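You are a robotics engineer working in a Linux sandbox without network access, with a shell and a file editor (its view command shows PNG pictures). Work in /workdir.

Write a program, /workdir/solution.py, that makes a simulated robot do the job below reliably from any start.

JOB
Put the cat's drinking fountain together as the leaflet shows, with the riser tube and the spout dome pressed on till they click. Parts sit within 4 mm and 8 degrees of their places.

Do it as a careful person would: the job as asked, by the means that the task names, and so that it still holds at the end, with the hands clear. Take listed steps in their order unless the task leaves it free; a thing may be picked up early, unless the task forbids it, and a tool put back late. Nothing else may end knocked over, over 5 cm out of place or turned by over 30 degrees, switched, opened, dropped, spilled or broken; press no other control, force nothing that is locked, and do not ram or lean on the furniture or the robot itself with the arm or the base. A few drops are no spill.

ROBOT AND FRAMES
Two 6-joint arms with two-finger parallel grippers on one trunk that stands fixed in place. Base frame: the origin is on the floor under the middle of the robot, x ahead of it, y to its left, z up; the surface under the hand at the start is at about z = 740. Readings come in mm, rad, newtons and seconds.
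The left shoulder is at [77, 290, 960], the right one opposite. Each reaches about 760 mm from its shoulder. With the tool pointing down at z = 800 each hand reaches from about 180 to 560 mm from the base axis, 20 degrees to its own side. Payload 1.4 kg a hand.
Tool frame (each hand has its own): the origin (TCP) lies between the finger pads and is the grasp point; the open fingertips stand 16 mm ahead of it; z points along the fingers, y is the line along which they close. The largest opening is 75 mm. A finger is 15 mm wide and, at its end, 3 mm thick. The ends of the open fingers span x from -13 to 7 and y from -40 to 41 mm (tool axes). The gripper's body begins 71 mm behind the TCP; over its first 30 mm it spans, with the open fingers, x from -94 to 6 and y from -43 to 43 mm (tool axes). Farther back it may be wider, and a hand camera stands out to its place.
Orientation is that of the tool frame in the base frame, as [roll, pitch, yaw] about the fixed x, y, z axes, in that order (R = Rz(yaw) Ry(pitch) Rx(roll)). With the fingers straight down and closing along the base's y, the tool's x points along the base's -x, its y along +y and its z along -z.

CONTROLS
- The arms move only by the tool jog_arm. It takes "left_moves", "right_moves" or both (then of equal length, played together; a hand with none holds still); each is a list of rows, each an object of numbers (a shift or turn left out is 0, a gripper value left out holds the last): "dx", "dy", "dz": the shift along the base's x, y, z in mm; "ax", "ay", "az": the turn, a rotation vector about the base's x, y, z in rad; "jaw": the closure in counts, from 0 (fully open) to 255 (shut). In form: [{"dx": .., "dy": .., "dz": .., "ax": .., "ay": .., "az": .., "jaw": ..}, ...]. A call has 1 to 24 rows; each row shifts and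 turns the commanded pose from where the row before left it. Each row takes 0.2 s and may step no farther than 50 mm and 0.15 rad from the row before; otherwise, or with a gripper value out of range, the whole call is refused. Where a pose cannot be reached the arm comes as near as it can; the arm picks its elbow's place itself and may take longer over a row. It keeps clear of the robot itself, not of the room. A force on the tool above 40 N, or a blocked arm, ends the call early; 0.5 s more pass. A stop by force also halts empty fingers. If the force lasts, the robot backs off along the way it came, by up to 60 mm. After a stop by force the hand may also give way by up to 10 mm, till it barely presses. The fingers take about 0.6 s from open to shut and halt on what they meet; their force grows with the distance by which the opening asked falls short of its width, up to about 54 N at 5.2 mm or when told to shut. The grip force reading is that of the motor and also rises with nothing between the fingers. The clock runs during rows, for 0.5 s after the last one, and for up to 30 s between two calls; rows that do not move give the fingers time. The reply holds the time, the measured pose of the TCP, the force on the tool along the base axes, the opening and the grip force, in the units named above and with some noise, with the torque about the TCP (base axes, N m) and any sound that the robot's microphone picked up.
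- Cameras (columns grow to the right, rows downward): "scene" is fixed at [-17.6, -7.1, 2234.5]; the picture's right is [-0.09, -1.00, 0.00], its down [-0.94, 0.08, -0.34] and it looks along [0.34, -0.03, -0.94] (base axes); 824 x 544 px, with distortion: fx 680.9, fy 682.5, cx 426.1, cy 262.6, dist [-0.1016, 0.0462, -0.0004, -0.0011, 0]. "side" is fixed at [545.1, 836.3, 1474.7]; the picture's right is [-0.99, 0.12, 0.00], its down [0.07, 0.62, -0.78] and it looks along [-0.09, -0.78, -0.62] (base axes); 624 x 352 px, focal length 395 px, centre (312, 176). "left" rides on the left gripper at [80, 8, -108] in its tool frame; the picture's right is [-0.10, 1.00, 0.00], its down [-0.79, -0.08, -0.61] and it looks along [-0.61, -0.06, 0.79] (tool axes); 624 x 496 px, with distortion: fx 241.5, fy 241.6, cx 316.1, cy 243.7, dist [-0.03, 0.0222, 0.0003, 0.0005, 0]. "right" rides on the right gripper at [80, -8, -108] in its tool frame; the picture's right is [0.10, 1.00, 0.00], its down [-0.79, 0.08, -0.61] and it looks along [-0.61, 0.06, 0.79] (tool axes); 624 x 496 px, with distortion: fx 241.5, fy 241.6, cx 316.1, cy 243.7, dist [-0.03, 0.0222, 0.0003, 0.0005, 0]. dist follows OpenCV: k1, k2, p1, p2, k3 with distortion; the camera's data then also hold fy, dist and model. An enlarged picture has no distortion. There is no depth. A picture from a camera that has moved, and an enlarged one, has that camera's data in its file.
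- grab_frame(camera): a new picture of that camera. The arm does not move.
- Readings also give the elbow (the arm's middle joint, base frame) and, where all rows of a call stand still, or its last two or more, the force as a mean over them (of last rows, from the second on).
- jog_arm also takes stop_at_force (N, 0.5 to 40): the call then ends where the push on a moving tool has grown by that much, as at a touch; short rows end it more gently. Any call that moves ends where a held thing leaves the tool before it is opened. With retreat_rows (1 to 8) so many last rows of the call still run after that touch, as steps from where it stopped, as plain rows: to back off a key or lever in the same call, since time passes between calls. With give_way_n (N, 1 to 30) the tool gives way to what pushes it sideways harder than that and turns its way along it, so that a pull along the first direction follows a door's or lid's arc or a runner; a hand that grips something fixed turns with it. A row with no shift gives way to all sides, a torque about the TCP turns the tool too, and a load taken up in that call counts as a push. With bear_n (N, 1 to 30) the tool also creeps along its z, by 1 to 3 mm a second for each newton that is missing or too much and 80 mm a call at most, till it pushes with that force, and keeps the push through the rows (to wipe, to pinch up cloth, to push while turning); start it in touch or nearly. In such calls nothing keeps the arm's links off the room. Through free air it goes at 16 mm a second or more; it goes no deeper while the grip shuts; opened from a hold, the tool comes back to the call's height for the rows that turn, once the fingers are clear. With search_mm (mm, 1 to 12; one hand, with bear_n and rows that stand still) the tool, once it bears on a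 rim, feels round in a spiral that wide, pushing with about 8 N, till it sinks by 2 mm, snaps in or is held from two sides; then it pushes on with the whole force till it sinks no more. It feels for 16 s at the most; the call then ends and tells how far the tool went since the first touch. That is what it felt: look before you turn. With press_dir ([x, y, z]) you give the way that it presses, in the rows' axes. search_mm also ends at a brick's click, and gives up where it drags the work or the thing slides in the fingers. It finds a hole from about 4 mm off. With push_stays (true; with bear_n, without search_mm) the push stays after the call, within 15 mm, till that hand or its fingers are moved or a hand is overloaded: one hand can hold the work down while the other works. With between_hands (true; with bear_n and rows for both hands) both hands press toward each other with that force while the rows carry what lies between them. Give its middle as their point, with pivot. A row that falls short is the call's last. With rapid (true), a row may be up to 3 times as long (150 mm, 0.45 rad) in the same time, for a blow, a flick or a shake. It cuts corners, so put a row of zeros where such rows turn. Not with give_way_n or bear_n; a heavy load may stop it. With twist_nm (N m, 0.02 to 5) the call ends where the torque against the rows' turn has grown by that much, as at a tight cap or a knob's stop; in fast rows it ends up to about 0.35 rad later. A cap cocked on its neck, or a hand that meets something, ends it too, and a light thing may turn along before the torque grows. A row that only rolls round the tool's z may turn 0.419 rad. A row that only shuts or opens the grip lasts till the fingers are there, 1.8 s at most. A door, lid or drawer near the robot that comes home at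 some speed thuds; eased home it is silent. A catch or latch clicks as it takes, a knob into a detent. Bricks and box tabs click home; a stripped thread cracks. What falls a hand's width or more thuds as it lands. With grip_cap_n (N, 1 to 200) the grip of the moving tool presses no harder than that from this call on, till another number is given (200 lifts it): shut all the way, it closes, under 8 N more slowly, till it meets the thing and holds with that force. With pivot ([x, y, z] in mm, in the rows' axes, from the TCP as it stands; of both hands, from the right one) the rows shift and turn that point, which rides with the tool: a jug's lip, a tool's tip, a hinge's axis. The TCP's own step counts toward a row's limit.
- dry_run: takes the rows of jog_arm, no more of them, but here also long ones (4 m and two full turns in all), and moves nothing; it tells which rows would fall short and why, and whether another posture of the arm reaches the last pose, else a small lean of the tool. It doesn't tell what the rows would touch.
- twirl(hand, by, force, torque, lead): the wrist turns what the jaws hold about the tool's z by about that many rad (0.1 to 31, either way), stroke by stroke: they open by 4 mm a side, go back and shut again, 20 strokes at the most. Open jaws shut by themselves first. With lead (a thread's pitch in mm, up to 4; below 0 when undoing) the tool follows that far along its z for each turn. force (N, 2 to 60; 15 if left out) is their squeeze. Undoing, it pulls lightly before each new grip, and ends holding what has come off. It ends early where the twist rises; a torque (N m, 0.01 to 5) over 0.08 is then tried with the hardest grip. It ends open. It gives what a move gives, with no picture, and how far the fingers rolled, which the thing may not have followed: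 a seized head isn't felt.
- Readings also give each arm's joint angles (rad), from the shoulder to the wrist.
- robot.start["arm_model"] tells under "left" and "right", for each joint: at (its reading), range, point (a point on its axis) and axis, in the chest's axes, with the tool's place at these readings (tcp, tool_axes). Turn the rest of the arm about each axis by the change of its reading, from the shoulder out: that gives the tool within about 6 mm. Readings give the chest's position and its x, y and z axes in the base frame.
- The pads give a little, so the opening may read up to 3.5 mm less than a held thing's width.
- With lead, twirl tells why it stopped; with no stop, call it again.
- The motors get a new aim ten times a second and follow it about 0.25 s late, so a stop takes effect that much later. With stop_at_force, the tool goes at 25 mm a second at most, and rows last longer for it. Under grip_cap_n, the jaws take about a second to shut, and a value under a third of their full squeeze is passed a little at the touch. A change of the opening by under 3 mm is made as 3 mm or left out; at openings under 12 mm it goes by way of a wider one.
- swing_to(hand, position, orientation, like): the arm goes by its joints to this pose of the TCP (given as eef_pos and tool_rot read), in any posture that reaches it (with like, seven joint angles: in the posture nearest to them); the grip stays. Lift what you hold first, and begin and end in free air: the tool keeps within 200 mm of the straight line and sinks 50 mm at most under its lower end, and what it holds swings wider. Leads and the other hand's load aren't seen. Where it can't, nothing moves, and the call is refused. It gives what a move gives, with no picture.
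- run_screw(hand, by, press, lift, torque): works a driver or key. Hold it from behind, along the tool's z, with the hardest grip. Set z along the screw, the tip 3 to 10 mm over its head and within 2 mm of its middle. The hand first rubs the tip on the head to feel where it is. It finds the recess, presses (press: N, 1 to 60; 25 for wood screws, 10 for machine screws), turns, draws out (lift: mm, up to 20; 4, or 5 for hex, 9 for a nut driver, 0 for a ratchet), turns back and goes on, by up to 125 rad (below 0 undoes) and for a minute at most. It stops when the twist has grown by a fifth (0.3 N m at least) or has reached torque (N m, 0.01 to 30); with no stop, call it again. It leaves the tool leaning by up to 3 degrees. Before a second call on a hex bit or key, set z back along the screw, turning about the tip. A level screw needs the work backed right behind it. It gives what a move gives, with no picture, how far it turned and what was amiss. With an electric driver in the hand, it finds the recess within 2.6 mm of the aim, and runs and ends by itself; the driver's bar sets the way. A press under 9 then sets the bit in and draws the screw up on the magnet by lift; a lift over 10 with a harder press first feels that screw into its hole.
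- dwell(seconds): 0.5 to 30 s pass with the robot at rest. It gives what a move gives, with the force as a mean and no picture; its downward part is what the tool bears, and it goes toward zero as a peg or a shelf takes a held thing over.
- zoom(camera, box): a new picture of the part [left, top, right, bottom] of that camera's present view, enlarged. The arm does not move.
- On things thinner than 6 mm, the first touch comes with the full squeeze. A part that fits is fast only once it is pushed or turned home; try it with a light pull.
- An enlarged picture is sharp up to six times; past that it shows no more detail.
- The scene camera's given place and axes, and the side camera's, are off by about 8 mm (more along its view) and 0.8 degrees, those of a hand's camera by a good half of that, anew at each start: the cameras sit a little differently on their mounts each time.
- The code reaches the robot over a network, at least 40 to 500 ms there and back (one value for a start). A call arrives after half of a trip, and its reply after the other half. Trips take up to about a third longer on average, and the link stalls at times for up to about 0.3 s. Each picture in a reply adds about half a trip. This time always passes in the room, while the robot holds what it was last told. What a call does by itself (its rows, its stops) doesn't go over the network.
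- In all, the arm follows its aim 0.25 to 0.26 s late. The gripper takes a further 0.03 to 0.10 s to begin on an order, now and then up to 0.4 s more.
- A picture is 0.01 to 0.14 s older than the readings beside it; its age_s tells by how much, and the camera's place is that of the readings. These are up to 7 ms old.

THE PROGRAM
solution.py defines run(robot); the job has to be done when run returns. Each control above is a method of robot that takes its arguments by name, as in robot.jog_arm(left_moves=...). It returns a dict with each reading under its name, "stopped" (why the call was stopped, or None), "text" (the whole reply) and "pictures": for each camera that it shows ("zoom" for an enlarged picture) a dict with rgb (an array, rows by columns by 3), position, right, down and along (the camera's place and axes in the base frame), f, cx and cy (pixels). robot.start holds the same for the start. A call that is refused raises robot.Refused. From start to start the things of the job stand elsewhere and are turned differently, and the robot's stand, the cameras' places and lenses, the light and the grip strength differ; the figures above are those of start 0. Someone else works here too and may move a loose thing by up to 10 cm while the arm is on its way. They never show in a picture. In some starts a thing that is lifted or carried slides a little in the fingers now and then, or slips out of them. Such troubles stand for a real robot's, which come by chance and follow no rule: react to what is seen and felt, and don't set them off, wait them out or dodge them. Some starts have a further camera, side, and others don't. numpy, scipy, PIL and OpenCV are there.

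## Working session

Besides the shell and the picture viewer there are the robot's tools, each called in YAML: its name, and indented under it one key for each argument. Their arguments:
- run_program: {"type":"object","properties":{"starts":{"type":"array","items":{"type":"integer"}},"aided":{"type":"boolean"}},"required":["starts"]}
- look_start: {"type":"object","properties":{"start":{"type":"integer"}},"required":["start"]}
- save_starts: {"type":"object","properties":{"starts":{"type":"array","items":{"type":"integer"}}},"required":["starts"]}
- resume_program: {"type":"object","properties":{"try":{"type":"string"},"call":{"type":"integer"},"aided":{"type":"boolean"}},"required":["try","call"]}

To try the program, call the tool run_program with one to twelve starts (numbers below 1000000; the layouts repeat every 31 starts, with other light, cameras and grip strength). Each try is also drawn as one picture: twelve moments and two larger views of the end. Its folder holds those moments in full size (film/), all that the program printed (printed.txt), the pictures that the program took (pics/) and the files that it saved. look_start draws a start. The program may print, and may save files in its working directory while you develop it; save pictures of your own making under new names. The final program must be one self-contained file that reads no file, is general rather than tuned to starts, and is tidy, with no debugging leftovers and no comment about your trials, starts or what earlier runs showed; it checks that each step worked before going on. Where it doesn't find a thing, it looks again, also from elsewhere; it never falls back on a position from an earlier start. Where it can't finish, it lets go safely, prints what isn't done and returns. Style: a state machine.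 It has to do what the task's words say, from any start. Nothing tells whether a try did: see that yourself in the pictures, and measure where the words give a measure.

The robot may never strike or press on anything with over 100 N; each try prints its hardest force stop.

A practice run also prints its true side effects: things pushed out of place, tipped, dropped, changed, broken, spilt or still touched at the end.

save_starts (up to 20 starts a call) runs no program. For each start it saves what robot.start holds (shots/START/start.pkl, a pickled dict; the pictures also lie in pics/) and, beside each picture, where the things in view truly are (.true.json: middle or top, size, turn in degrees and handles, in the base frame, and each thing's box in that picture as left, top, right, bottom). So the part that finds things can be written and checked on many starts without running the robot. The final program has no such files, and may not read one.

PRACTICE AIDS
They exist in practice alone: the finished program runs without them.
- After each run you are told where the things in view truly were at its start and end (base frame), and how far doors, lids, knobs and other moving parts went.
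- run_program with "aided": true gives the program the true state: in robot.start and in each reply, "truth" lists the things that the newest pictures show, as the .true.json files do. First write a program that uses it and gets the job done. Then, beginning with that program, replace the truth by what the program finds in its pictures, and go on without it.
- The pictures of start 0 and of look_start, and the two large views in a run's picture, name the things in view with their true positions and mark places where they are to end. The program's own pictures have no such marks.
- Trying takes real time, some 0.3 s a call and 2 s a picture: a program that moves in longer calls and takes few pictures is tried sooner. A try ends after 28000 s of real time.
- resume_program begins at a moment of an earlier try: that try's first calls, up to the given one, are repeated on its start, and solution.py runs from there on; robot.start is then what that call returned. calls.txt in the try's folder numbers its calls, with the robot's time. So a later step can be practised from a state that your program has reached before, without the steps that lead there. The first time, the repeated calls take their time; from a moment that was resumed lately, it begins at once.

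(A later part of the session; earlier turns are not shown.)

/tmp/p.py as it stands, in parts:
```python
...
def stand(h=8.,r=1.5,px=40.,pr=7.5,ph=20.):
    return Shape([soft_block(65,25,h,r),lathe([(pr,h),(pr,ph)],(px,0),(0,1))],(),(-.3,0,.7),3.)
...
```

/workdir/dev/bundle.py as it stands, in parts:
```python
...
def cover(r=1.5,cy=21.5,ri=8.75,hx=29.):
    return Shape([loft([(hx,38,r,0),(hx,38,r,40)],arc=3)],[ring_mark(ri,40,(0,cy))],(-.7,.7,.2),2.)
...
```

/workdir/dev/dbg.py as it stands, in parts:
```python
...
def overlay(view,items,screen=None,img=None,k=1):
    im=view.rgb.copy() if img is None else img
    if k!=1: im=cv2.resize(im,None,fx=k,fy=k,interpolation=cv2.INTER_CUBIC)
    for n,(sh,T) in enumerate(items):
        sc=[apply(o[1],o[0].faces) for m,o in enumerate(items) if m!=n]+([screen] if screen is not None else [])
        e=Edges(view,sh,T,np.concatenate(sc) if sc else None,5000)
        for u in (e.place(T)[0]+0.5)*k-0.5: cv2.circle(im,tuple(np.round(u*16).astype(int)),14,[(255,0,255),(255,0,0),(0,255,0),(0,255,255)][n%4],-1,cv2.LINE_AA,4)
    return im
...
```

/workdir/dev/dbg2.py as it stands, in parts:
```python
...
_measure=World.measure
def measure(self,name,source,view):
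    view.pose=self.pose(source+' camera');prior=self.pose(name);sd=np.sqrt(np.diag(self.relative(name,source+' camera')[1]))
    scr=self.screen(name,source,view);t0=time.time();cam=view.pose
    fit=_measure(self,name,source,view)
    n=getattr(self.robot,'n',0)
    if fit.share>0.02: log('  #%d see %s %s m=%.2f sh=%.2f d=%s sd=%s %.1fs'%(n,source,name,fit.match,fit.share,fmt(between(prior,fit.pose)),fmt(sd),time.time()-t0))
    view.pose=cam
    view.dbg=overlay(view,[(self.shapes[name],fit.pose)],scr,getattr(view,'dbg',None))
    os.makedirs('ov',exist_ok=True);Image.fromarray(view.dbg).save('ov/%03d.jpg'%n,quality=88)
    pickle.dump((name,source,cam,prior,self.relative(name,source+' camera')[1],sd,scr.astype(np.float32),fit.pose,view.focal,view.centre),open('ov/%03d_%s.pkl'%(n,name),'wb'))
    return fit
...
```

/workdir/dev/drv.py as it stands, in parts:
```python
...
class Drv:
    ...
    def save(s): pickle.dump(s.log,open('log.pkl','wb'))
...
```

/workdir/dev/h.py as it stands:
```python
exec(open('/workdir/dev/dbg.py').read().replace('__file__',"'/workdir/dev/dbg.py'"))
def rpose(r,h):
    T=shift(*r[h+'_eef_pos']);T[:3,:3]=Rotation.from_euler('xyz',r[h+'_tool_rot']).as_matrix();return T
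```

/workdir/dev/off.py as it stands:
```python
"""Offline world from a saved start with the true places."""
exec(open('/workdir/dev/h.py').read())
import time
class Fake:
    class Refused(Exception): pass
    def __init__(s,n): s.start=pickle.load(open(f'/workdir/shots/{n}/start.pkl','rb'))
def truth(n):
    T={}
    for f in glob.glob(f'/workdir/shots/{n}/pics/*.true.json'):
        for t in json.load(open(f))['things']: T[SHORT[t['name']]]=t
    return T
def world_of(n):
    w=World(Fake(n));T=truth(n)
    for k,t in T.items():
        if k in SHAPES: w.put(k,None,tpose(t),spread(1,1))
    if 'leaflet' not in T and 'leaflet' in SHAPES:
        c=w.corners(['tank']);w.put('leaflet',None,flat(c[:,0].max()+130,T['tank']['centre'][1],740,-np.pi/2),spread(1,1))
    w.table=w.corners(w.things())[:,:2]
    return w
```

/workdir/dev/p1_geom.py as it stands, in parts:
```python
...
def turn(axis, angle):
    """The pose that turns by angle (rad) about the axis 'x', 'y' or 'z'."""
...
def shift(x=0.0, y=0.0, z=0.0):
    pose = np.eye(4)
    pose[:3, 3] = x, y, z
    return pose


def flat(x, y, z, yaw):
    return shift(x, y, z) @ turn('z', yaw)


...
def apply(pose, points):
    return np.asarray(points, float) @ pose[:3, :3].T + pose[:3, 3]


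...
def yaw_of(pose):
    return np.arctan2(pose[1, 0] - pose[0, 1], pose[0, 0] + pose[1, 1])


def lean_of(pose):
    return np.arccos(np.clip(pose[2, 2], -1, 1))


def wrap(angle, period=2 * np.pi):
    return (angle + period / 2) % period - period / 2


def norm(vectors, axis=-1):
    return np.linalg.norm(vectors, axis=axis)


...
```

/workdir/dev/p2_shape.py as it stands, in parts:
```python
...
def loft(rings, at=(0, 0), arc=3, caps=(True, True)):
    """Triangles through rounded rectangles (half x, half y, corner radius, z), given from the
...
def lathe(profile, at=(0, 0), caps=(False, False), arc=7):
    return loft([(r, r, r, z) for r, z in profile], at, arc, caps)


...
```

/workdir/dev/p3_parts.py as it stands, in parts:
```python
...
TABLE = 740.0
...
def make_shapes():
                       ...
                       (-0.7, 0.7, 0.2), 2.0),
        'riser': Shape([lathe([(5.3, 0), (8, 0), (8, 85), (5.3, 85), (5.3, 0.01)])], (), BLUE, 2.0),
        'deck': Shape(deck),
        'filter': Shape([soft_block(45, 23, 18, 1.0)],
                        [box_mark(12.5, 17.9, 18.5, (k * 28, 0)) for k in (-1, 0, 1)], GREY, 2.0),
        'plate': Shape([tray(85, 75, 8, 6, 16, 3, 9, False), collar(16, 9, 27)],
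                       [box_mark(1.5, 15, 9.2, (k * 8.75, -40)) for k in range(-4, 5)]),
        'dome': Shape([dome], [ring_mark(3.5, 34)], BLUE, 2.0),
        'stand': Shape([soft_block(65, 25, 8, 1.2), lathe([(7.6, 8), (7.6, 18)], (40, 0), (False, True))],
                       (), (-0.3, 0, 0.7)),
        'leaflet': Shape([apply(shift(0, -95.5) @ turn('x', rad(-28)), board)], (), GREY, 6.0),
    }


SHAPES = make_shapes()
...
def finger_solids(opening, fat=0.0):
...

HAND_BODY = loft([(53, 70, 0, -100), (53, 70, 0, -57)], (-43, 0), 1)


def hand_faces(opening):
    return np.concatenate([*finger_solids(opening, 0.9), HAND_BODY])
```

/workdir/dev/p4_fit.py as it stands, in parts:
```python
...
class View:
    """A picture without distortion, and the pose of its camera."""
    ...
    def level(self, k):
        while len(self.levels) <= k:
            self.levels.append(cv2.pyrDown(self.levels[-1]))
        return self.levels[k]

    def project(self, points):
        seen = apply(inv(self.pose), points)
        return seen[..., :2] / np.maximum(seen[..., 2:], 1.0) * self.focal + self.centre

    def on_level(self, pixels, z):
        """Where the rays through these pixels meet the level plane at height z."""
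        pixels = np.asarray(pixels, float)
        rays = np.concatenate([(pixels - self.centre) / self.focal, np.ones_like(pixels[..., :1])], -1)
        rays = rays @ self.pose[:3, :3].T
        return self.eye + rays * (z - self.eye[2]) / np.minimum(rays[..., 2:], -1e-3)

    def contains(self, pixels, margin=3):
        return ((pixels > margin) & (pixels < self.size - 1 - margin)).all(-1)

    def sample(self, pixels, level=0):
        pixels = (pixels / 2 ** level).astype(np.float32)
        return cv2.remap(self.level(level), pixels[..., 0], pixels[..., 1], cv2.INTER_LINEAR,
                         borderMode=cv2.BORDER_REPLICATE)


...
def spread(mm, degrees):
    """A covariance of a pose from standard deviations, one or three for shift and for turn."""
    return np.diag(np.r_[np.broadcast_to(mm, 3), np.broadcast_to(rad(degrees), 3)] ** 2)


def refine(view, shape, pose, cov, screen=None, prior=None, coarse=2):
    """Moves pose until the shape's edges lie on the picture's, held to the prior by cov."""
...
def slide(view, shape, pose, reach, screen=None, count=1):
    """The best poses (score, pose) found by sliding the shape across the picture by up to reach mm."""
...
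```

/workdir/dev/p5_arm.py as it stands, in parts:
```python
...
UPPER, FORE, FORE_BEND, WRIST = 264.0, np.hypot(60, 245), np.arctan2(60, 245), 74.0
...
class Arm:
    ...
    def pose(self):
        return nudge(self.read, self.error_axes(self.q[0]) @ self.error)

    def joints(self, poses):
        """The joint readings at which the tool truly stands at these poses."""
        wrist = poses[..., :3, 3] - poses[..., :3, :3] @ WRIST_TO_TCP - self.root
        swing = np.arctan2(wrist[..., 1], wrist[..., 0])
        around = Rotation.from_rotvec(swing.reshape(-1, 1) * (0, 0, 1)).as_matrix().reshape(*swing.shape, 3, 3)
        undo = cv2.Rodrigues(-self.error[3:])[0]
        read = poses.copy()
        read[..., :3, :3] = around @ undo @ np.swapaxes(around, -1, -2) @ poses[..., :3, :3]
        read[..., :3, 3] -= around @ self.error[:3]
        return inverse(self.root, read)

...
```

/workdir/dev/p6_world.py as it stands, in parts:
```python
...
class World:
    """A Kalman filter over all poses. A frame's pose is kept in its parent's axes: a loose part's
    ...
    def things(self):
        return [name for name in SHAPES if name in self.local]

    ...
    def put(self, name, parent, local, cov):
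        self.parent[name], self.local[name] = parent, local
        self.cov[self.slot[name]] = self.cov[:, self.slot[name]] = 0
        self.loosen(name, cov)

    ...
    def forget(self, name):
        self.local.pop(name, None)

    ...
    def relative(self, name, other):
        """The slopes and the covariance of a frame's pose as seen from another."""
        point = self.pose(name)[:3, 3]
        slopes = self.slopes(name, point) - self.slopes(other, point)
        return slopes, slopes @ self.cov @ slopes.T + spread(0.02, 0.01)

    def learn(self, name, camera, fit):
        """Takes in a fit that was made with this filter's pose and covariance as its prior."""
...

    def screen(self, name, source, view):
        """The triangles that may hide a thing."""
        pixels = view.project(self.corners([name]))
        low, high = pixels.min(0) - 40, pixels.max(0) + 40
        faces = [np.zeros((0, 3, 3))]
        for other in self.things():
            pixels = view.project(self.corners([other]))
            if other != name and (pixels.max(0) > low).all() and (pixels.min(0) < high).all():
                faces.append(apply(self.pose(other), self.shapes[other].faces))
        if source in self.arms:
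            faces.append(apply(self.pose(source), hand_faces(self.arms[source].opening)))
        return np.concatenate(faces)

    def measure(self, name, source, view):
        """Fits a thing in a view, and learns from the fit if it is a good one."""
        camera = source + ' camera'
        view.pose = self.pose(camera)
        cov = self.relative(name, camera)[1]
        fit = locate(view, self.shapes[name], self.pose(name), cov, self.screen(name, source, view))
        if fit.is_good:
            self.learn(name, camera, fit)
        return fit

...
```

```bash
cd /workdir; cat > /tmp/col.py <<'E'
exec(open('/workdir/dev/off.py').read())
rows=[]
for n in range(20):
    w=world_of(n);T=truth(n);w.forget('leaflet')
    pic=w.robot.start['pictures']['scene'];v=View(pic)
    seen={SHORT[t['name']] for t in json.load(open(f'/workdir/shots/{n}/pics/000_scene.true.json'))['things']}
    fits={}
    for k in ('plate','deck','tank','cover','filter','stand','pump','foam','dome','riser'):
        if k in seen:
            f=w.measure(k,'scene',v)
            if f.is_good: fits[k]=f.match
    v.pose=w.pose('scene camera')
    X,Y=np.meshgrid(np.arange(280,620,8),np.arange(-380,420,8));P=np.dstack([X,Y,np.full(X.shape,740.)])
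    px=v.sample(v.project(P)).reshape(-1,3)
    L=np.log(px+4);ch=L[:,0]-L[:,2];tab=np.median(L[ch>np.percentile(ch,45)],0)
    out={'table':tab}
    for k,m in fits.items():
        mask=np.zeros(v.rgb.shape[:2],np.uint8)
        for f in v.project(apply(w.pose(k),SHAPES[k].faces)): cv2.fillConvexPoly(mask,(f*16).astype(np.int32),1,shift=4)
        mask=cv2.erode(mask,np.ones((3,3)))
        if mask.sum()>5: out[k]=np.median(np.log(v.level(0)[mask>0]+4),0),m
    rows.append(out)
f=lambda L:np.array([L[0]-L[1],L[2]-L[1],L.mean()])
print('table',*[f(r['table']) for r in rows],sep='\n')
for k in SHAPES:
    A=np.array([f(r[k][0]) for r in rows if k in r]);B=np.array([f(r[k][0])-f(r['table']) for r in rows if k in r])
    if len(A): print('%-7s'%k,len(A),'abs',np.median(A,0),A.std(0),'rel',np.median(B,0),B.std(0),B.min(0),B.max(0),'m',np.round(np.percentile([r[k][1] for r in rows if k in r],[0,50,100]),2))
E
OMP_NUM_THREADS=1 python /tmp/col.py
```

```text
table
[ 0.27 -0.38  4.63]
[ 0.35 -0.48  4.65]
[ 0.28 -0.47  4.45]
[ 0.33 -0.5   4.54]
[ 0.3  -0.46  4.74]
[ 0.24 -0.41  4.5 ]
[ 0.31 -0.5   4.57]
[ 0.28 -0.43  4.56]
[ 0.27 -0.45  4.34]
[ 0.31 -0.46  4.52]
[ 0.3  -0.5   4.58]
[ 0.21 -0.36  4.66]
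[ 0.25 -0.43  4.61]
[ 0.32 -0.43  4.64]
[ 0.27 -0.44  4.63]
[ 0.29 -0.47  4.67]
[ 0.29 -0.42  4.72]
[ 0.3  -0.48  4.63]
[ 0.31 -0.5   4.45]
[ 0.28 -0.48  4.37]
tank    19 abs [ 0.08 -0.14  4.85] [0.03 0.04 0.22] rel [-0.23  0.33  0.27] [0.02 0.05 0.23] [-0.25  0.23 -0.2 ] [-0.16  0.39  0.59] m [0.51 0.71 0.76]
pump    18 abs [ 0.06 -0.08  4.15] [0.04 0.04 0.24] rel [-0.23  0.37 -0.45] [0.03 0.03 0.25] [-0.24  0.31 -0.87] [-0.15  0.42  0.02] m [0.41 0.56 0.81]
foam    20 abs [ 0.21 -1.07  4.82] [0.06 0.12 0.22] rel [-0.08 -0.59  0.18] [0.04 0.1  0.19] [-0.14 -0.93 -0.35] [ 0.04 -0.46  0.46] m [0.61 0.78 0.88]
cover   20 abs [-0.71 -0.11  4.57] [0.11 0.03 0.17] rel [-1.    0.33  0.  ] [0.11 0.03 0.18] [-1.14  0.28 -0.28] [-0.7   0.38  0.43] m [0.71 0.79 0.92]
riser   19 abs [-0.22  0.14  4.35] [0.07 0.05 0.19] rel [-0.5   0.59 -0.26] [0.07 0.06 0.17] [-0.71  0.53 -0.52] [-0.41  0.74  0.11] m [0.48 0.66 0.77]
deck    19 abs [-0.02 -0.06  4.91] [0.03 0.03 0.11] rel [-0.31  0.41  0.33] [0.01 0.03 0.1 ] [-0.33  0.35  0.19] [-0.29  0.46  0.55] m [0.5  0.58 0.67]
filter  20 abs [ 0.04 -0.08  4.59] [0.05 0.04 0.14] rel [-0.24  0.37  0.04] [0.03 0.04 0.2 ] [-0.27  0.27 -0.31] [-0.15  0.43  0.49] m [0.44 0.9  0.97]
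plate   18 abs [ 0.07 -0.13  4.66] [0.03 0.04 0.14] rel [-0.22  0.31  0.06] [0.02 0.03 0.08] [-0.24  0.25 -0.03] [-0.17  0.36  0.25] m [0.41 0.71 0.81]
dome    19 abs [-0.36  0.22  4.53] [0.08 0.05 0.16] rel [-0.66  0.68 -0.05] [0.07 0.05 0.16] [-0.7   0.57 -0.42] [-0.38  0.77  0.2 ] m [0.49 0.81 0.88]
stand   19 abs [ 0.04 -0.05  4.75] [0.03 0.04 0.18] rel [-0.26  0.41  0.14] [0.02 0.04 0.11] [-0.28  0.35 -0.06] [-0.2   0.49  0.36] m [0.43 0.67 0.73]
```

```bash
cd /workdir; cat > dev/p8_find.py <<'E'
# ---------------------------------------------------------------- finding things

# Colours against the table's: log red / green, log blue / green, log brightness; then their spreads.
COLOURS = {
    'cover': (-1.0, 0.33, 0.0, 0.3, 0.15, 0.7), 'foam': (-0.08, -0.65, 0.2, 0.12, 0.25, 0.7),
    'dome': (-0.66, 0.68, -0.05, 0.2, 0.17, 0.7), 'riser': (-0.6, 0.65, -0.2, 0.2, 0.17, 0.7),
    'tank': (-0.23, 0.33, 0.35, 0.07, 0.11, 0.6), 'leaflet': (-0.23, 0.33, 0.5, 0.07, 0.11, 0.6),
    'deck': (-0.31, 0.41, 0.33, 0.06, 0.09, 0.35), 'plate': (-0.22, 0.31, 0.06, 0.06, 0.09, 0.3),
    'filter': (-0.24, 0.37, 0.1, 0.09, 0.13, 0.9), 'stand': (-0.26, 0.41, 0.14, 0.07, 0.1, 0.35),
    'pump': (-0.23, 0.37, -0.7, 0.1, 0.14, 0.5),
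}
CELL = 4.0
AREA = np.stack(np.meshgrid(np.arange(160, 920, CELL), np.arange(-640, 720, CELL), indexing='ij'), -1)


def resting(name, tipped):
    """The part's pose when it lies so tipped on a level at height 0, with its middle over the origin."""
    corners = apply(tipped, SHAPES[name].corners)
    middle = (corners.min(0) + corners.max(0)) / 2
    return shift(-middle[0], -middle[1], -corners[:, 2].min()) @ tipped


# The ways in which a thing may stand or lie. Riser and dome may stand on the drying stand.
RESTS = {name: [np.eye(4)] for name in SHAPES}
RESTS['riser'] = [shift(0, 0, 6)]
RESTS['dome'] = [shift(0, 0, 2), resting('dome', turn('y', rad(51.6)))]


def standing_doubt(name, pose, mm, degrees):
    """The covariance of a thing that rests on the table. A round thing's turn is nothing to learn."""
    if SYMMETRY.get(name, 1) < 24:
        return spread((mm, mm, 0.5), (0.3, 0.3, degrees))
    return spread((mm, mm, 4), (0.5, 0.5, 0.01) if lean_of(pose) < 0.1 else (2, 2, degrees))


class Search:
    """One picture of the whole table, in which things are sought by colour and then by outline."""

    def __init__(self, world, source):
        self.world, self.source, self.camera = world, source, source + ' camera'
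        self.view = world.view(source, self.level(TABLE)[::20, ::20].reshape(-1, 3), 0)
        logs = np.log(self.view.level(0) + 4)
        self.colours = np.dstack([logs[..., 0] - logs[..., 1], logs[..., 2] - logs[..., 1], logs.mean(2)])
        pixels = self.view.project(self.level(TABLE)[25:115:2, 60:270:2]).reshape(-1, 2)
        columns, rows = pixels[self.view.contains(pixels)].astype(int).T
        table = self.colours[rows, columns]
        warmth = table[:, 0] - table[:, 1]
        self.colours -= np.median(table[warmth >= 0.75 * np.percentile(warmth, 85)], 0)

    @staticmethod
    def level(z):
        return np.dstack([AREA, np.full(AREA.shape[:2], z)])

    def spots(self, name, count):
        """The places (x, y) where a patch of the thing's colour and size shows best."""
        world, view, shape = self.world, self.view, SHAPES[name]
        mean, width = np.split(np.float32(COLOURS[name]), 2)
        like = np.exp(-0.5 * (((self.colours - mean) / width) ** 2).sum(2))
        view.pose = world.pose(self.camera)
        if abs(mean[0] + 0.25) < 0.1:
            for other in set(world.things()) - {name}:
                cv2.fillConvexPoly(like, cv2.convexHull(view.project(world.corners([other])).astype(np.int32)), 0)
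        size = np.ptp(shape.corners, axis=0)
        pixels = view.project(self.level(TABLE + size[2] / 2)).astype(np.float32)
        like = cv2.remap(like, pixels[..., 0], pixels[..., 1], cv2.INTER_LINEAR)
        inner, outer = 0.8 * size[:2].min(), norm(size[:2]) + 0.7 * size[2] + 20
        score = np.subtract(*(cv2.blur(like, (int(side / CELL) | 1,) * 2) for side in (inner, outer)))
        crests = np.argwhere(score >= cv2.dilate(score, np.ones((int(inner / CELL) + 5,) * 2)))
        crests = crests[np.argsort(-score[tuple(crests.T)])[:count]]
        return [AREA[i, j] for i, j in crests if score[i, j] > max(0.3 * score.max(), 0.03)]

    def guesses(self, name):
        """Fits of a thing at the likely places, the best first."""
        reach = 10 + 0.12 * np.ptp(SHAPES[name].corners, axis=0).max()
        fits = [self.best_turn(name, self.view, spot, reach) for spot in self.spots(name, 4)]
        return sorted(fits, key=lambda fit: -worth(fit))

    def best_turn(self, name, view, spot, reach):
        """The best fit of a thing near a spot, over all the ways it may rest and be turned."""
        world, shape, found = self.world, SHAPES[name], []
        view.pose = world.pose(self.camera)
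        screen = world.screen(apply(shift(*spot, TABLE), 1.6 * shape.corners), self.source, view, name)
        for rest in RESTS[name]:
            turns = 360 if lean_of(rest) > 0.1 else 360 // SYMMETRY.get(name, 1)
            for yaw in range(-130, -49, 4) if name == 'leaflet' else range(0, turns, 15 if turns < 20 else 9):
                found += slide(view, shape, flat(*spot, TABLE, rad(yaw)) @ rest, reach, screen)
        fits = [Fit(np.eye(4))]
        for _, pose in sorted(found, key=lambda item: -item[0])[:6]:
            middle = apply(pose, shape.corners.mean(0))
            level = (pose[2, 3] - found_level(name, pose)) / (view.eye - middle)[2]
            pose = shift(*(middle - view.eye) * level) @ pose
            doubt = standing_doubt(name, pose, 10, 6) + world.relative(None, self.camera)[1] * TILT_AND_HEIGHT
            fits.append(refine(view, shape, pose, doubt, screen))
        return max(fits, key=worth)

    def find(self, name):
        """Seeks a thing, makes sure of it in an enlarged picture and enters it. Says whether it could."""
        world = self.world
        for guess in self.guesses(name)[:2]:
            if worth(guess) < 0.25:
                break
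            view = world.view(self.source, apply(guess.pose, SHAPES[name].corners), 25)
            fit = self.best_turn(name, view, guess.pose[:2, 3], 15)
            if worth(fit) > 0.45:
                pose = settled(name, fit.pose)
                world.put(name, None, pose, standing_doubt(name, pose, 30, 10))
                world.measure(name, self.source, view, fit.pose)
                return True
        return False


def worth(fit):
    return fit.match * min(fit.share / 0.6, 1)

E
echo
```

```text
(no output)
```

```bash
cd /workdir; python - <<'E'
p='dev/p8_find.py';s=open(p).read()
a=s.index("    def guesses(self")
s=s[:a]+'''    def best_turn(self, name, view, spot, reach):
        """The best (worth, pose) of a thing near a spot, of all the ways it may rest and be turned."""
        world, shape, found = self.world, SHAPES[name], []
        view.pose = world.pose(self.camera)
        screen = world.screen(name, apply(shift(*spot, TABLE), 1.6 * shape.corners), view)
        for rest in RESTS[name]:
            turns = 360 if lean_of(rest) > 0.1 else 360 // SYMMETRY.get(name, 1)
            for yaw in range(-126, -53, 4) if name == 'leaflet' else range(0, turns, 15 if turns < 20 else 9):
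                found += [(score, rest, pose) for score, pose in
                          slide(view, shape, flat(*spot, TABLE, rad(yaw)) @ rest, reach, screen)]
        best = (0.0, np.eye(4))
        for _, rest, pose in sorted(found, key=lambda item: -item[0])[:6]:
            fit = refine(view, shape, settled(view, shape, rest, pose), spread(8, (2, 2, 6)), screen)
            worth = fit.match * min(fit.share / 0.6, 1)
            if worth > best[0]:
                best = worth, settled(view, shape, rest, fit.pose)
        return best

    def guesses(self, name):
        reach = 10 + 0.14 * np.ptp(SHAPES[name].corners, axis=0).max()
        found = [self.best_turn(name, self.view, spot, reach) for spot in self.spots(name, 4)]
        return [pose for worth, pose in sorted(found, key=lambda item: -item[0])[:2] if worth > 0.25]

    def find(self, name):
        """Seeks a thing, makes sure of it in an enlarged picture and enters it. Says whether it could."""
        world = self.world
        for guess in self.guesses(name):
            view = world.view(self.source, apply(guess, SHAPES[name].corners), 25)
            worth, pose = self.best_turn(name, view, guess[:2, 3], 20)
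            if worth > 0.45:
                world.put(name, None, pose, standing_doubt(name, pose, 30, 10))
                if world.measure(name, self.source, view).is_good:
                    return True
                world.forget(name)
        return False


def settled(view, shape, rest, pose):
    """The pose that looks like the given one and rests on the table."""
    middle = shape.corners.mean(0)
    standing = flat(0, 0, TABLE, yaw_of(pose @ inv(rest))) @ rest
    there = view.on_level(view.project(apply(pose, middle)), apply(standing, middle)[2])
    return shift(*there - apply(standing, middle)) @ standing

'''
open(p,'w').write(s)

p='dev/p6_world.py';s=open(p).read()
a=s.index("    def screen(self");b=s.index("    def measure(")
s=s[:a]+'''    def screen(self, name, points, view):
        """The triangles that may hide a thing that lies within these points."""
        pixels = view.project(points)
        low, high = pixels.min(0) - 40, pixels.max(0) + 40
        faces = [arm.faces() for arm in self.arms.values()]
        for other in self.things():
            pixels = view.project(self.corners([other]))
            if other != name and (pixels.max(0) > low).all() and (pixels.min(0) < high).all():
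                faces.append(apply(self.pose(other), self.shapes[other].faces))
        return np.concatenate(faces)

'''+s[b:]
s=s.replace("self.screen(name, source, view))","self.screen(name, self.corners([name]), view))")
open(p,'w').write(s)

p='dev/p5_arm.py';s=open(p).read()
s=s.replace('''    def joints(self, poses):''','''    def faces(self):
        """Triangles that roughly cover the arm."""
        upper = flat(*self.root, self.q[0]) @ shift(20) @ turn('y', self.q[1])
        fore = upper @ shift(0, 0, UPPER) @ turn('y', self.q[2] - FORE_BEND)
        return np.concatenate([apply(upper, LINK), apply(fore, LINK), apply(self.pose, hand_faces(self.opening))])

    def joints(self, poses):''')
open(p,'w').write(s)

p='dev/p3_parts.py';s=open(p).read()
a=s.index("HAND_BODY =")
s=s[:a]+'''HAND_BODY = loft([(53, 70, 0, -100), (53, 70, 0, -57)], (-43, 0), 1)
HAND_WRIST = loft([(45, 45, 0, -250), (45, 45, 0, -100)], (-44, 0), 1)
LINK = loft([(45, 38, 0, -30), (45, 38, 0, 290)], arc=1)


def hand_faces(opening):
    return np.concatenate([*finger_solids(opening, 0.9), HAND_BODY, HAND_WRIST])

'''
open(p,'w').write(s)
p='dev/dbg2.py';s=open(p).read()
s=s.replace("self.screen(name,source,view)","self.screen(name,self.corners([name]),view)");open(p,'w').write(s)
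E
cat > /tmp/t2.py <<'E'
exec(open('/workdir/dev/off.py').read())
for n in map(int,sys.argv[1:]):
    w=World(Fake(n));T=truth(n);pic=w.robot.start['pictures']['scene']
    w.view=lambda source,points,margin:View(pic,w.pose('scene camera'))
    S=Search(w,'scene');out=[];t0=time.time()
    for name in COLOURS:
        reach = 10 + 0.14 * np.ptp(SHAPES[name].corners, axis=0).max()
        sp=S.spots(name,4);res=[S.best_turn(name,S.view,s,reach) for s in sp]
        if not res: out.append(name+':none');continue
        k=int(np.argmax([r[0] for r in res]));wo,P=res[k]
        second=max([r[0] for r in res if norm(r[1][:2,3]-P[:2,3])>40]+[0])
        if wo>0.4:
            w.put(name,None,P,standing_doubt(name,P,30,10));w.measure(name,'scene',S.view)
        t=T.get(name)
        if t is None: out.append('%s:%d %.2f/%.2f (%.0f,%.0f|%.0f)'%(name,k,wo,second,P[0,3],P[1,3],deg(yaw_of(P))));continue
        e=norm(P[:2,3]-t['centre'][:2]);a=deg(wrap(yaw_of(P)-rad(t['yaw']),2*np.pi/SYMMETRY.get(name,1)))
        out.append('%s:%d %.2f/%.2f'%(name,k,wo,second)+(' !!%.0fmm'%e if e>45 else ' !%.0f°'%a if abs(a)>12 else ''))
    print(n,'%.0fs'%(time.time()-t0),' | '.join(out),flush=True)
    Image.fromarray(overlay(S.view,[(SHAPES[k],w.pose(k)) for k in w.things()])).save('/tmp/s%d.png'%n)
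E
(OMP_NUM_THREADS=1 python /tmp/t2.py 0 1 2 3 4 5 6 7 8 9 > /tmp/a.txt 2>&1 &  OMP_NUM_THREADS=1 python /tmp/t2.py 10 11 12 13 14 15 16 17 18 19 > /tmp/b.txt 2>&1; wait); cat /tmp/a.txt /tmp/b.txt
```

```text
0 24s cover:0 0.89/0.00 | foam:0 0.81/0.00 | dome:0 0.85/0.48 | riser:0 0.68/0.31 | tank:2 0.66/0.34 | leaflet:3 0.43/0.26 (834,144|-78) | deck:0 0.42/0.16 | plate:1 0.70/0.27 | filter:3 0.14/0.12 !!830mm | stand:3 0.57/0.30 !180° | pump:0 0.59/0.12
1 21s cover:0 0.91/0.00 | foam:0 0.64/0.00 | dome:0 0.83/0.00 | riser:1 0.66/0.28 | tank:1 0.30/0.29 !!669mm | leaflet:1 0.35/0.28 (193,-521|-123) | deck:0 0.63/0.28 | plate:0 0.74/0.46 | filter:2 0.88/0.44 | stand:0 0.71/0.51 !-180° | pump:0 0.79/0.47
2 16s cover:0 0.89/0.00 | foam:0 0.88/0.00 | dome:0 0.80/0.00 | riser:1 0.47/0.33 !!273mm | tank:1 0.68/0.25 | leaflet:1 0.40/0.38 (239,-181|-90) | deck:0 0.56/0.19 | plate:0 0.62/0.20 | filter:0 0.87/0.43 | stand:0 0.71/0.54 | pump:0 0.63/0.00 !-177°
3 17s cover:0 0.80/0.00 | foam:0 0.73/0.00 | dome:0 0.76/0.00 | riser:1 0.75/0.26 | tank:2 0.72/0.15 | leaflet:2 0.37/0.29 !!742mm | deck:0 0.53/0.29 | plate:1 0.50/0.28 !!498mm | filter:2 0.45/0.43 !!711mm | stand:1 0.72/0.48 !-177° | pump:0 0.82/0.76
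4 18s cover:0 0.92/0.00 | foam:0 0.80/0.00 | dome:0 0.69/0.00 | riser:3 0.64/0.40 | tank:0 0.64/0.32 | leaflet:1 0.90/0.52 (862,240|-84) | deck:0 0.56/0.32 | plate:0 0.69/0.33 | filter:1 0.97/0.44 | stand:0 0.69/0.35 !-180° | pump:1 0.76/0.58 !!510mm
5 20s cover:0 0.86/0.00 | foam:0 0.87/0.33 | dome:0 0.79/0.00 | riser:2 0.48/0.40 | tank:0 0.72/0.41 | leaflet:1 0.92/0.52 (847,193|-101) | deck:0 0.60/0.00 | plate:0 0.65/0.28 | filter:1 0.90/0.45 | stand:0 0.69/0.44 !180° | pump:0 0.65/0.41 !180°
6 21s cover:0 0.86/0.00 | foam:0 0.86/0.31 | dome:0 0.80/0.00 | riser:2 0.61/0.42 | tank:1 0.70/0.34 | leaflet:0 0.82/0.46 (801,197|-87) | deck:0 0.64/0.00 | plate:0 0.71/0.18 | filter:1 0.94/0.45 | stand:0 0.72/0.53 !-179° | pump:2 0.78/0.43 !!740mm
7 20s cover:0 0.83/0.00 | foam:0 0.75/0.27 | dome:0 0.79/0.00 | riser:3 0.68/0.34 | tank:1 0.74/0.45 | leaflet:0 0.77/0.72 (227,219|-89) | deck:0 0.60/0.32 | plate:0 0.77/0.33 | filter:2 0.96/0.42 | stand:0 0.58/0.37 !-180° | pump:0 0.66/0.07 !-179°
8 16s cover:0 0.74/0.00 | foam:0 0.86/0.00 | dome:0 0.65/0.00 | riser:2 0.54/0.42 | tank:0 0.47/0.47 !!345mm | leaflet:2 0.55/0.43 (802,-40|-86) | deck:0 0.55/0.44 | plate:1 0.35/0.32 !!344mm | filter:2 0.92/0.43 | stand:1 0.66/0.31 !180° | pump:0 0.82/0.74 !!191mm
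9 16s cover:0 0.71/0.00 | foam:0 0.86/0.25 | dome:0 0.75/0.38 | riser:2 0.46/0.30 !!83mm | tank:2 0.30/0.11 !!276mm | leaflet:2 0.30/0.18 !!535mm | deck:0 0.53/0.38 | plate:2 0.43/0.31 !-179° | filter:3 0.93/0.49 | stand:1 0.75/0.25 !180° | pump:1 0.70/0.46
10 23s cover:0 0.76/0.00 | foam:0 0.64/0.00 | dome:0 0.80/0.00 | riser:0 0.52/0.42 !!180mm | tank:0 0.61/0.43 | leaflet:0 0.87/0.36 (749,203|-86) | deck:0 0.54/0.00 | plate:0 0.62/0.25 | filter:0 0.92/0.46 | stand:0 0.60/0.37 !-179° | pump:2 0.59/0.51 !!137mm
11 21s cover:0 0.81/0.00 | foam:0 0.62/0.00 | dome:0 0.81/0.00 | riser:1 0.65/0.54 | tank:1 0.72/0.45 | leaflet:2 0.53/0.44 (305,472|-90) | deck:0 0.61/0.00 | plate:0 0.75/0.34 | filter:1 0.89/0.45 | stand:0 0.74/0.44 !180° | pump:0 0.72/0.32
12 16s cover:0 0.79/0.00 | foam:0 0.81/0.25 | dome:0 0.57/0.34 | riser:1 0.56/0.53 | tank:2 0.37/0.32 !-179° | leaflet:0 0.48/0.29 (151,634|-91) | deck:0 0.51/0.35 | plate:0 0.45/0.11 | filter:2 0.95/0.16 | stand:0 0.57/0.30 !179° | pump:0 0.32/0.00 !!336mm
13 17s cover:0 0.85/0.00 | foam:0 0.79/0.00 | dome:0 0.85/0.00 | riser:3 0.67/0.35 | tank:0 0.40/0.27 !!290mm | leaflet:2 0.60/0.58 (352,-345|-90) | deck:0 0.66/0.00 | plate:0 0.43/0.23 !!291mm | filter:3 0.84/0.44 | stand:0 0.75/0.57 !-180° | pump:1 0.76/0.13 !180°
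14 17s cover:0 0.87/0.22 | foam:0 0.81/0.29 | dome:0 0.88/0.00 | riser:3 0.49/0.27 !!184mm | tank:1 0.70/0.32 | leaflet:2 0.44/0.29 (122,188|-90) | deck:0 0.61/0.10 | plate:0 0.70/0.27 | filter:0 0.97/0.34 | stand:2 0.44/0.33 !!443mm | pump:0 0.61/0.17 !180°
15 19s cover:0 0.84/0.00 | foam:0 0.82/0.00 | dome:0 0.77/0.00 | riser:3 0.63/0.40 | tank:0 0.73/0.36 | leaflet:1 0.92/0.52 (877,6|-100) | deck:0 0.60/0.00 | plate:0 0.73/0.30 | filter:1 0.95/0.45 | stand:0 0.71/0.40 !179° | pump:1 0.84/0.57 !!633mm
16 20s cover:0 0.84/0.00 | foam:0 0.64/0.32 | dome:0 0.83/0.00 | riser:3 0.70/0.38 | tank:1 0.76/0.39 | leaflet:2 0.49/0.45 (796,8|-86) | deck:0 0.67/0.00 | plate:0 0.80/0.35 | filter:1 0.81/0.34 | stand:0 0.73/0.63 !179° | pump:0 0.76/0.15
17 19s cover:0 0.86/0.00 | foam:0 0.76/0.00 | dome:0 0.87/0.35 | riser:3 0.72/0.27 | tank:1 0.73/0.25 | leaflet:1 0.40/0.25 (831,-156|-94) | deck:0 0.60/0.41 | plate:0 0.73/0.12 | filter:0 0.97/0.44 | stand:0 0.77/0.60 !180° | pump:0 0.64/0.24
18 16s cover:0 0.84/0.00 | foam:0 0.77/0.00 | dome:0 0.84/0.00 | riser:0 0.65/0.53 | tank:1 0.70/0.47 | leaflet:2 0.31/0.31 (231,659|-90) | deck:0 0.58/0.43 | plate:0 0.74/0.24 | filter:1 0.48/0.45 !!525mm | stand:0 0.70/0.30 !!541mm | pump:1 0.48/0.41 !-179°
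19 15s cover:0 0.89/0.00 | foam:0 0.67/0.00 | dome:0 0.84/0.00 | riser:1 0.34/0.28 !!406mm | tank:1 0.73/0.29 | leaflet:1 0.42/0.30 (245,-464|-89) | deck:0 0.62/0.00 | plate:0 0.71/0.08 | filter:3 0.94/0.20 | stand:0 0.64/0.45 !-179° | pump:2 0.71/0.00
```

```bash
cd /workdir; python - <<'E'
p='dev/p8_find.py';s=open(p).read()
a=s.index("class Search:");b=s.index("    def guesses(self")
s=s[:a]+'''def colours_of(view):
    logs = np.log(view.level(0) + 4)
    return np.dstack([logs[..., 0] - logs[..., 1], logs[..., 2] - logs[..., 1], logs.mean(2)])


def silhouette(view, faces):
    """A mask of the pixels that these triangles cover."""
    mask = np.zeros(view.rgb.shape[:2], np.uint8)
    faces = faces[apply(inv(view.pose), faces)[..., 2].min(1) > 20]
    for corners in view.project(faces).round().astype(np.int32):
        cv2.fillConvexPoly(mask, corners, 1)
    return mask > 0


def area_at(z):
    return np.dstack([AREA, np.full(AREA.shape[:2], z)])


class Search:
    """One picture of the whole table, in which things are sought by colour and then by outline."""

    def __init__(self, world, source):
        self.world, self.source, self.camera = world, source, source + ' camera'
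        self.view = world.view(source, area_at(TABLE)[::20, ::20].reshape(-1, 3), 0)
        pixels = self.view.project(area_at(TABLE)[25:115:2, 60:270:2]).reshape(-1, 2)
        columns, rows = pixels[self.view.contains(pixels)].astype(int).T
        colours = colours_of(self.view)[rows, columns]
        warmth = colours[:, 0] - colours[:, 1]
        self.table = np.median(colours[warmth >= 0.75 * np.percentile(warmth, 85)], 0)

    def likeness(self, view, colour):
        mean, width = np.split(np.float32(colour), 2)
        return np.exp(-0.5 * (((colours_of(view) - self.table - mean) / width) ** 2).sum(2))

    def spots(self, name, count):
        """The places (x, y) where a patch of the thing's colour and size shows best on the table."""
        world, view, size = self.world, self.view, np.ptp(SHAPES[name].corners, axis=0)
        view.pose = world.pose(self.camera)
        like, wood = self.likeness(view, COLOURS[name]), self.likeness(view, WOOD)
        if name not in COLOURFUL:
            like[silhouette(view, world.screen(name, area_at(TABLE)[::20, ::20].reshape(-1, 3), view))] = 0
        pixels = view.project(area_at(TABLE + size[2] / 2)).astype(np.float32)
        like, wood = (cv2.remap(image, pixels[..., 0], pixels[..., 1], cv2.INTER_LINEAR) for image in (like, wood))
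        inner, outer = (int(side / CELL) | 1 for side in (0.8 * size[:2].min(), norm(size[:2]) + 0.7 * size[2] + 20))
        score = cv2.blur(like, (inner, inner)) - cv2.blur(like, (outer, outer))
        if name == 'leaflet':
            score *= AREA[..., 0] > 640
        elif name not in COLOURFUL:
            score *= np.minimum(cv2.blur(wood, (outer, outer)) / 0.4, 1)
        crests = np.argwhere(score >= cv2.dilate(score, np.ones((inner + 4, inner + 4))))
        crests = crests[np.argsort(-score[tuple(crests.T)])[:count]]
        return [AREA[i, j] for i, j in crests if score[i, j] > max(0.3 * score.max(), 0.03)]

    def best_turn(self, name, view, spot, reach):
        """The best (worth, pose) of a thing near a spot, of all the ways it may rest and be turned."""
        world, shape, found = self.world, SHAPES[name], []
        view.pose = world.pose(self.camera)
        screen = world.screen(name, apply(shift(*spot, TABLE), 1.6 * shape.corners), view)
        for rest in RESTS[name]:
            turns = 360 if lean_of(rest) > 0.1 else 360 // SYMMETRY.get(name, 1)
            for yaw in range(-126, -53, 4) if name == 'leaflet' else range(0, turns, 15 if turns < 20 else 9):
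                found += [(score, rest, pose) for score, pose in
                          slide(view, shape, flat(*spot, TABLE, rad(yaw)) @ rest, reach, screen)]
        best, like = (0.0, np.eye(4)), self.likeness(view, COLOURS[name])
        for _, rest, pose in sorted(found, key=lambda item: -item[0])[:6]:
            fit = refine(view, shape, settled(view, shape, rest, pose), spread(8, (2, 2, 6)), screen)
            inside = like[silhouette(view, apply(fit.pose, shape.faces))]
            worth = fit.match * min(fit.share / 0.6, 1) * min(inside.sum() / (0.3 * len(inside) + 1), 1)
            if worth > best[0]:
                best = worth, settled(view, shape, rest, fit.pose)
        return best

'''+s[b:]
s=s.replace("CELL = 4.0\n","COLOURFUL = ('cover', 'foam', 'dome', 'riser')\nWOOD = (0, 0, 0, 0.12, 0.17, 0.8)\nCELL = 4.0\n").replace("np.arange(160, 920, CELL)","np.arange(160, 960, CELL)")
open(p,'w').write(s)
p='dev/p3_parts.py';s=open(p).read()
s=s.replace("lathe([(7.6, 8), (7.6, 18)], (40, 0), (False, True))","lathe([(7.6, 8), (7.6, 18)], (40, 0), (False, True))")
open(p,'w').write(s)
E
sed -i "s/if abs(a)>12 else/if abs(a)>12 and name!='stand' else/" /tmp/t2.py
(OMP_NUM_THREADS=1 python /tmp/t2.py 0 1 2 3 4 5 6 7 8 9 > /tmp/a.txt 2>&1 &  OMP_NUM_THREADS=1 python /tmp/t2.py 10 11 12 13 14 15 16 17 18 19 > /tmp/b.txt 2>&1; wait); cat /tmp/a.txt /tmp/b.txt | sed 's/cover:0 0.[0-9.\/]* | //; s/foam:0 0.[0-9.\/]* | //'
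```

```text
0 18s dome:0 0.85/0.36 | riser:0 0.68/0.28 | tank:1 0.66/0.35 | leaflet:3 0.82/0.43 (862,21|-78) | deck:0 0.39/0.35 | plate:1 0.71/0.14 | filter:3 0.55/0.33 !!407mm | stand:0 0.34/0.31 !!654mm | pump:0 0.60/0.42
1 17s dome:0 0.83/0.00 | riser:2 0.66/0.28 | tank:3 0.74/0.30 | leaflet:0 0.22/0.16 (661,-535|-90) | deck:0 0.63/0.20 | plate:0 0.75/0.14 | filter:2 0.88/0.44 | stand:0 0.72/0.52 | pump:0 0.78/0.47
2 16s dome:0 0.80/0.00 | riser:1 0.47/0.32 !!273mm | tank:1 0.68/0.33 | leaflet:2 0.92/0.50 (850,263|-90) | deck:0 0.57/0.10 | plate:0 0.62/0.17 | filter:0 0.87/0.43 | stand:0 0.71/0.25 | pump:0 0.63/0.34 !-177°
3 17s dome:0 0.76/0.00 | riser:1 0.75/0.18 | tank:1 0.72/0.33 | leaflet:2 0.68/0.61 | deck:0 0.53/0.27 | plate:0 0.33/0.27 !!437mm | filter:3 0.45/0.42 !!703mm | stand:3 0.72/0.47 | pump:0 0.82/0.58
4 22s dome:0 0.69/0.00 | riser:3 0.64/0.40 | tank:0 0.64/0.32 | leaflet:2 0.90/0.55 (862,240|-84) | deck:0 0.56/0.00 | plate:0 0.69/0.33 | filter:1 0.97/0.44 | stand:0 0.69/0.25 | pump:0 0.58/0.44 !-179°
5 25s dome:0 0.79/0.00 | riser:2 0.48/0.40 | tank:0 0.72/0.41 | leaflet:0 0.92/0.52 (847,193|-101) | deck:0 0.60/0.00 | plate:0 0.65/0.21 | filter:1 0.90/0.45 | stand:0 0.69/0.30 | pump:0 0.65/0.45 !180°
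6 20s dome:0 0.80/0.00 | riser:2 0.61/0.42 | tank:0 0.70/0.38 | leaflet:0 0.82/0.10 (801,197|-87) | deck:0 0.64/0.00 | plate:0 0.71/0.21 | filter:1 0.94/0.45 | stand:0 0.72/0.53 | pump:2 0.78/0.35 !!739mm
7 17s dome:0 0.79/0.00 | riser:3 0.68/0.30 | tank:1 0.74/0.45 | leaflet:0 0.71/0.51 (835,239|-97) | deck:0 0.60/0.00 | plate:0 0.75/0.41 | filter:2 0.96/0.41 | stand:0 0.58/0.37 | pump:0 0.66/0.59 !-179°
8 23s dome:0 0.65/0.00 | riser:2 0.54/0.42 | tank:0 0.47/0.47 !!345mm | leaflet:1 0.55/0.43 (802,-40|-86) | deck:0 0.55/0.44 | plate:1 0.35/0.22 !!347mm | filter:2 0.92/0.43 | stand:0 0.66/0.42 | pump:0 0.54/0.52 !!620mm
9 24s dome:0 0.75/0.38 | riser:2 0.39/0.25 !!83mm | tank:2 0.69/0.29 | leaflet:1 0.86/0.30 | deck:0 0.54/0.33 | plate:1 0.42/0.10 !-180° | filter:0 0.93/0.39 | stand:0 0.73/0.33 | pump:1 0.68/0.52
10 16s dome:0 0.80/0.00 | riser:0 0.52/0.38 !!180mm | tank:0 0.61/0.43 | leaflet:1 0.87/0.21 (749,203|-86) | deck:0 0.54/0.00 | plate:0 0.62/0.25 | filter:1 0.92/0.46 | stand:0 0.62/0.27 | pump:0 0.60/0.50 !!138mm
11 16s dome:0 0.81/0.00 | riser:2 0.65/0.54 | tank:1 0.72/0.45 | leaflet:3 0.36/0.22 (667,-8|-91) | deck:0 0.61/0.00 | plate:0 0.75/0.24 | filter:1 0.89/0.45 | stand:0 0.74/0.44 | pump:0 0.72/0.50
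12 15s dome:0 0.57/0.22 | riser:1 0.56/0.41 | tank:0 0.32/0.17 !!297mm | leaflet:3 0.84/0.29 (773,144|-99) | deck:0 0.53/0.00 | plate:0 0.46/0.15 | filter:2 0.95/0.39 | stand:0 0.53/0.43 | pump:2 0.40/0.40 !!499mm
13 17s dome:0 0.85/0.00 | riser:3 0.67/0.35 | tank:0 0.40/0.27 !!290mm | leaflet:0 0.30/0.23 (740,-117|-90) | deck:0 0.66/0.00 | plate:0 0.42/0.19 !!291mm | filter:2 0.84/0.44 | stand:0 0.75/0.40 | pump:1 0.76/0.76 !!281mm
14 24s dome:0 0.88/0.00 | riser:3 0.49/0.26 !!184mm | tank:1 0.70/0.35 | leaflet:3 0.88/0.26 (783,-63|-97) | deck:0 0.60/0.30 | plate:0 0.70/0.21 | filter:1 0.97/0.21 | stand:1 0.25/0.23 !!1106mm | pump:1 0.69/0.61 !!647mm
15 27s dome:0 0.77/0.00 | riser:3 0.63/0.40 | tank:0 0.73/0.36 | leaflet:3 0.92/0.52 (877,6|-100) | deck:0 0.60/0.00 | plate:0 0.73/0.30 | filter:1 0.95/0.45 | stand:0 0.71/0.21 | pump:3 0.84/0.57 !!633mm
16 19s dome:0 0.83/0.00 | riser:1 0.38/0.27 !!450mm | tank:1 0.76/0.39 | leaflet:1 0.49/0.45 (794,32|-86) | deck:0 0.67/0.00 | plate:0 0.80/0.25 | filter:2 0.81/0.33 | stand:0 0.67/0.62 | pump:0 0.76/0.73
17 18s dome:0 0.87/0.28 | riser:3 0.72/0.27 | tank:1 0.73/0.39 | leaflet:2 0.90/0.57 (839,60|-92) | deck:0 0.60/0.00 | plate:0 0.73/0.14 | filter:1 0.97/0.45 | stand:0 0.77/0.14 | pump:0 0.64/0.43
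18 27s dome:0 0.84/0.00 | riser:0 0.65/0.53 | tank:1 0.70/0.47 | leaflet:3 0.32/0.31 (628,74|-90) | deck:0 0.58/0.38 | plate:0 0.74/0.22 | filter:2 0.83/0.48 | stand:0 0.74/0.37 | pump:0 0.49/0.45 !176°
19 19s dome:0 0.84/0.00 | riser:3 0.38/0.34 | tank:1 0.73/0.29 | leaflet:1 0.41/0.30 (737,60|-93) | deck:0 0.62/0.00 | plate:0 0.71/0.08 | filter:1 0.94/0.22 | stand:0 0.70/0.37 | pump:0 0.70/0.38
```

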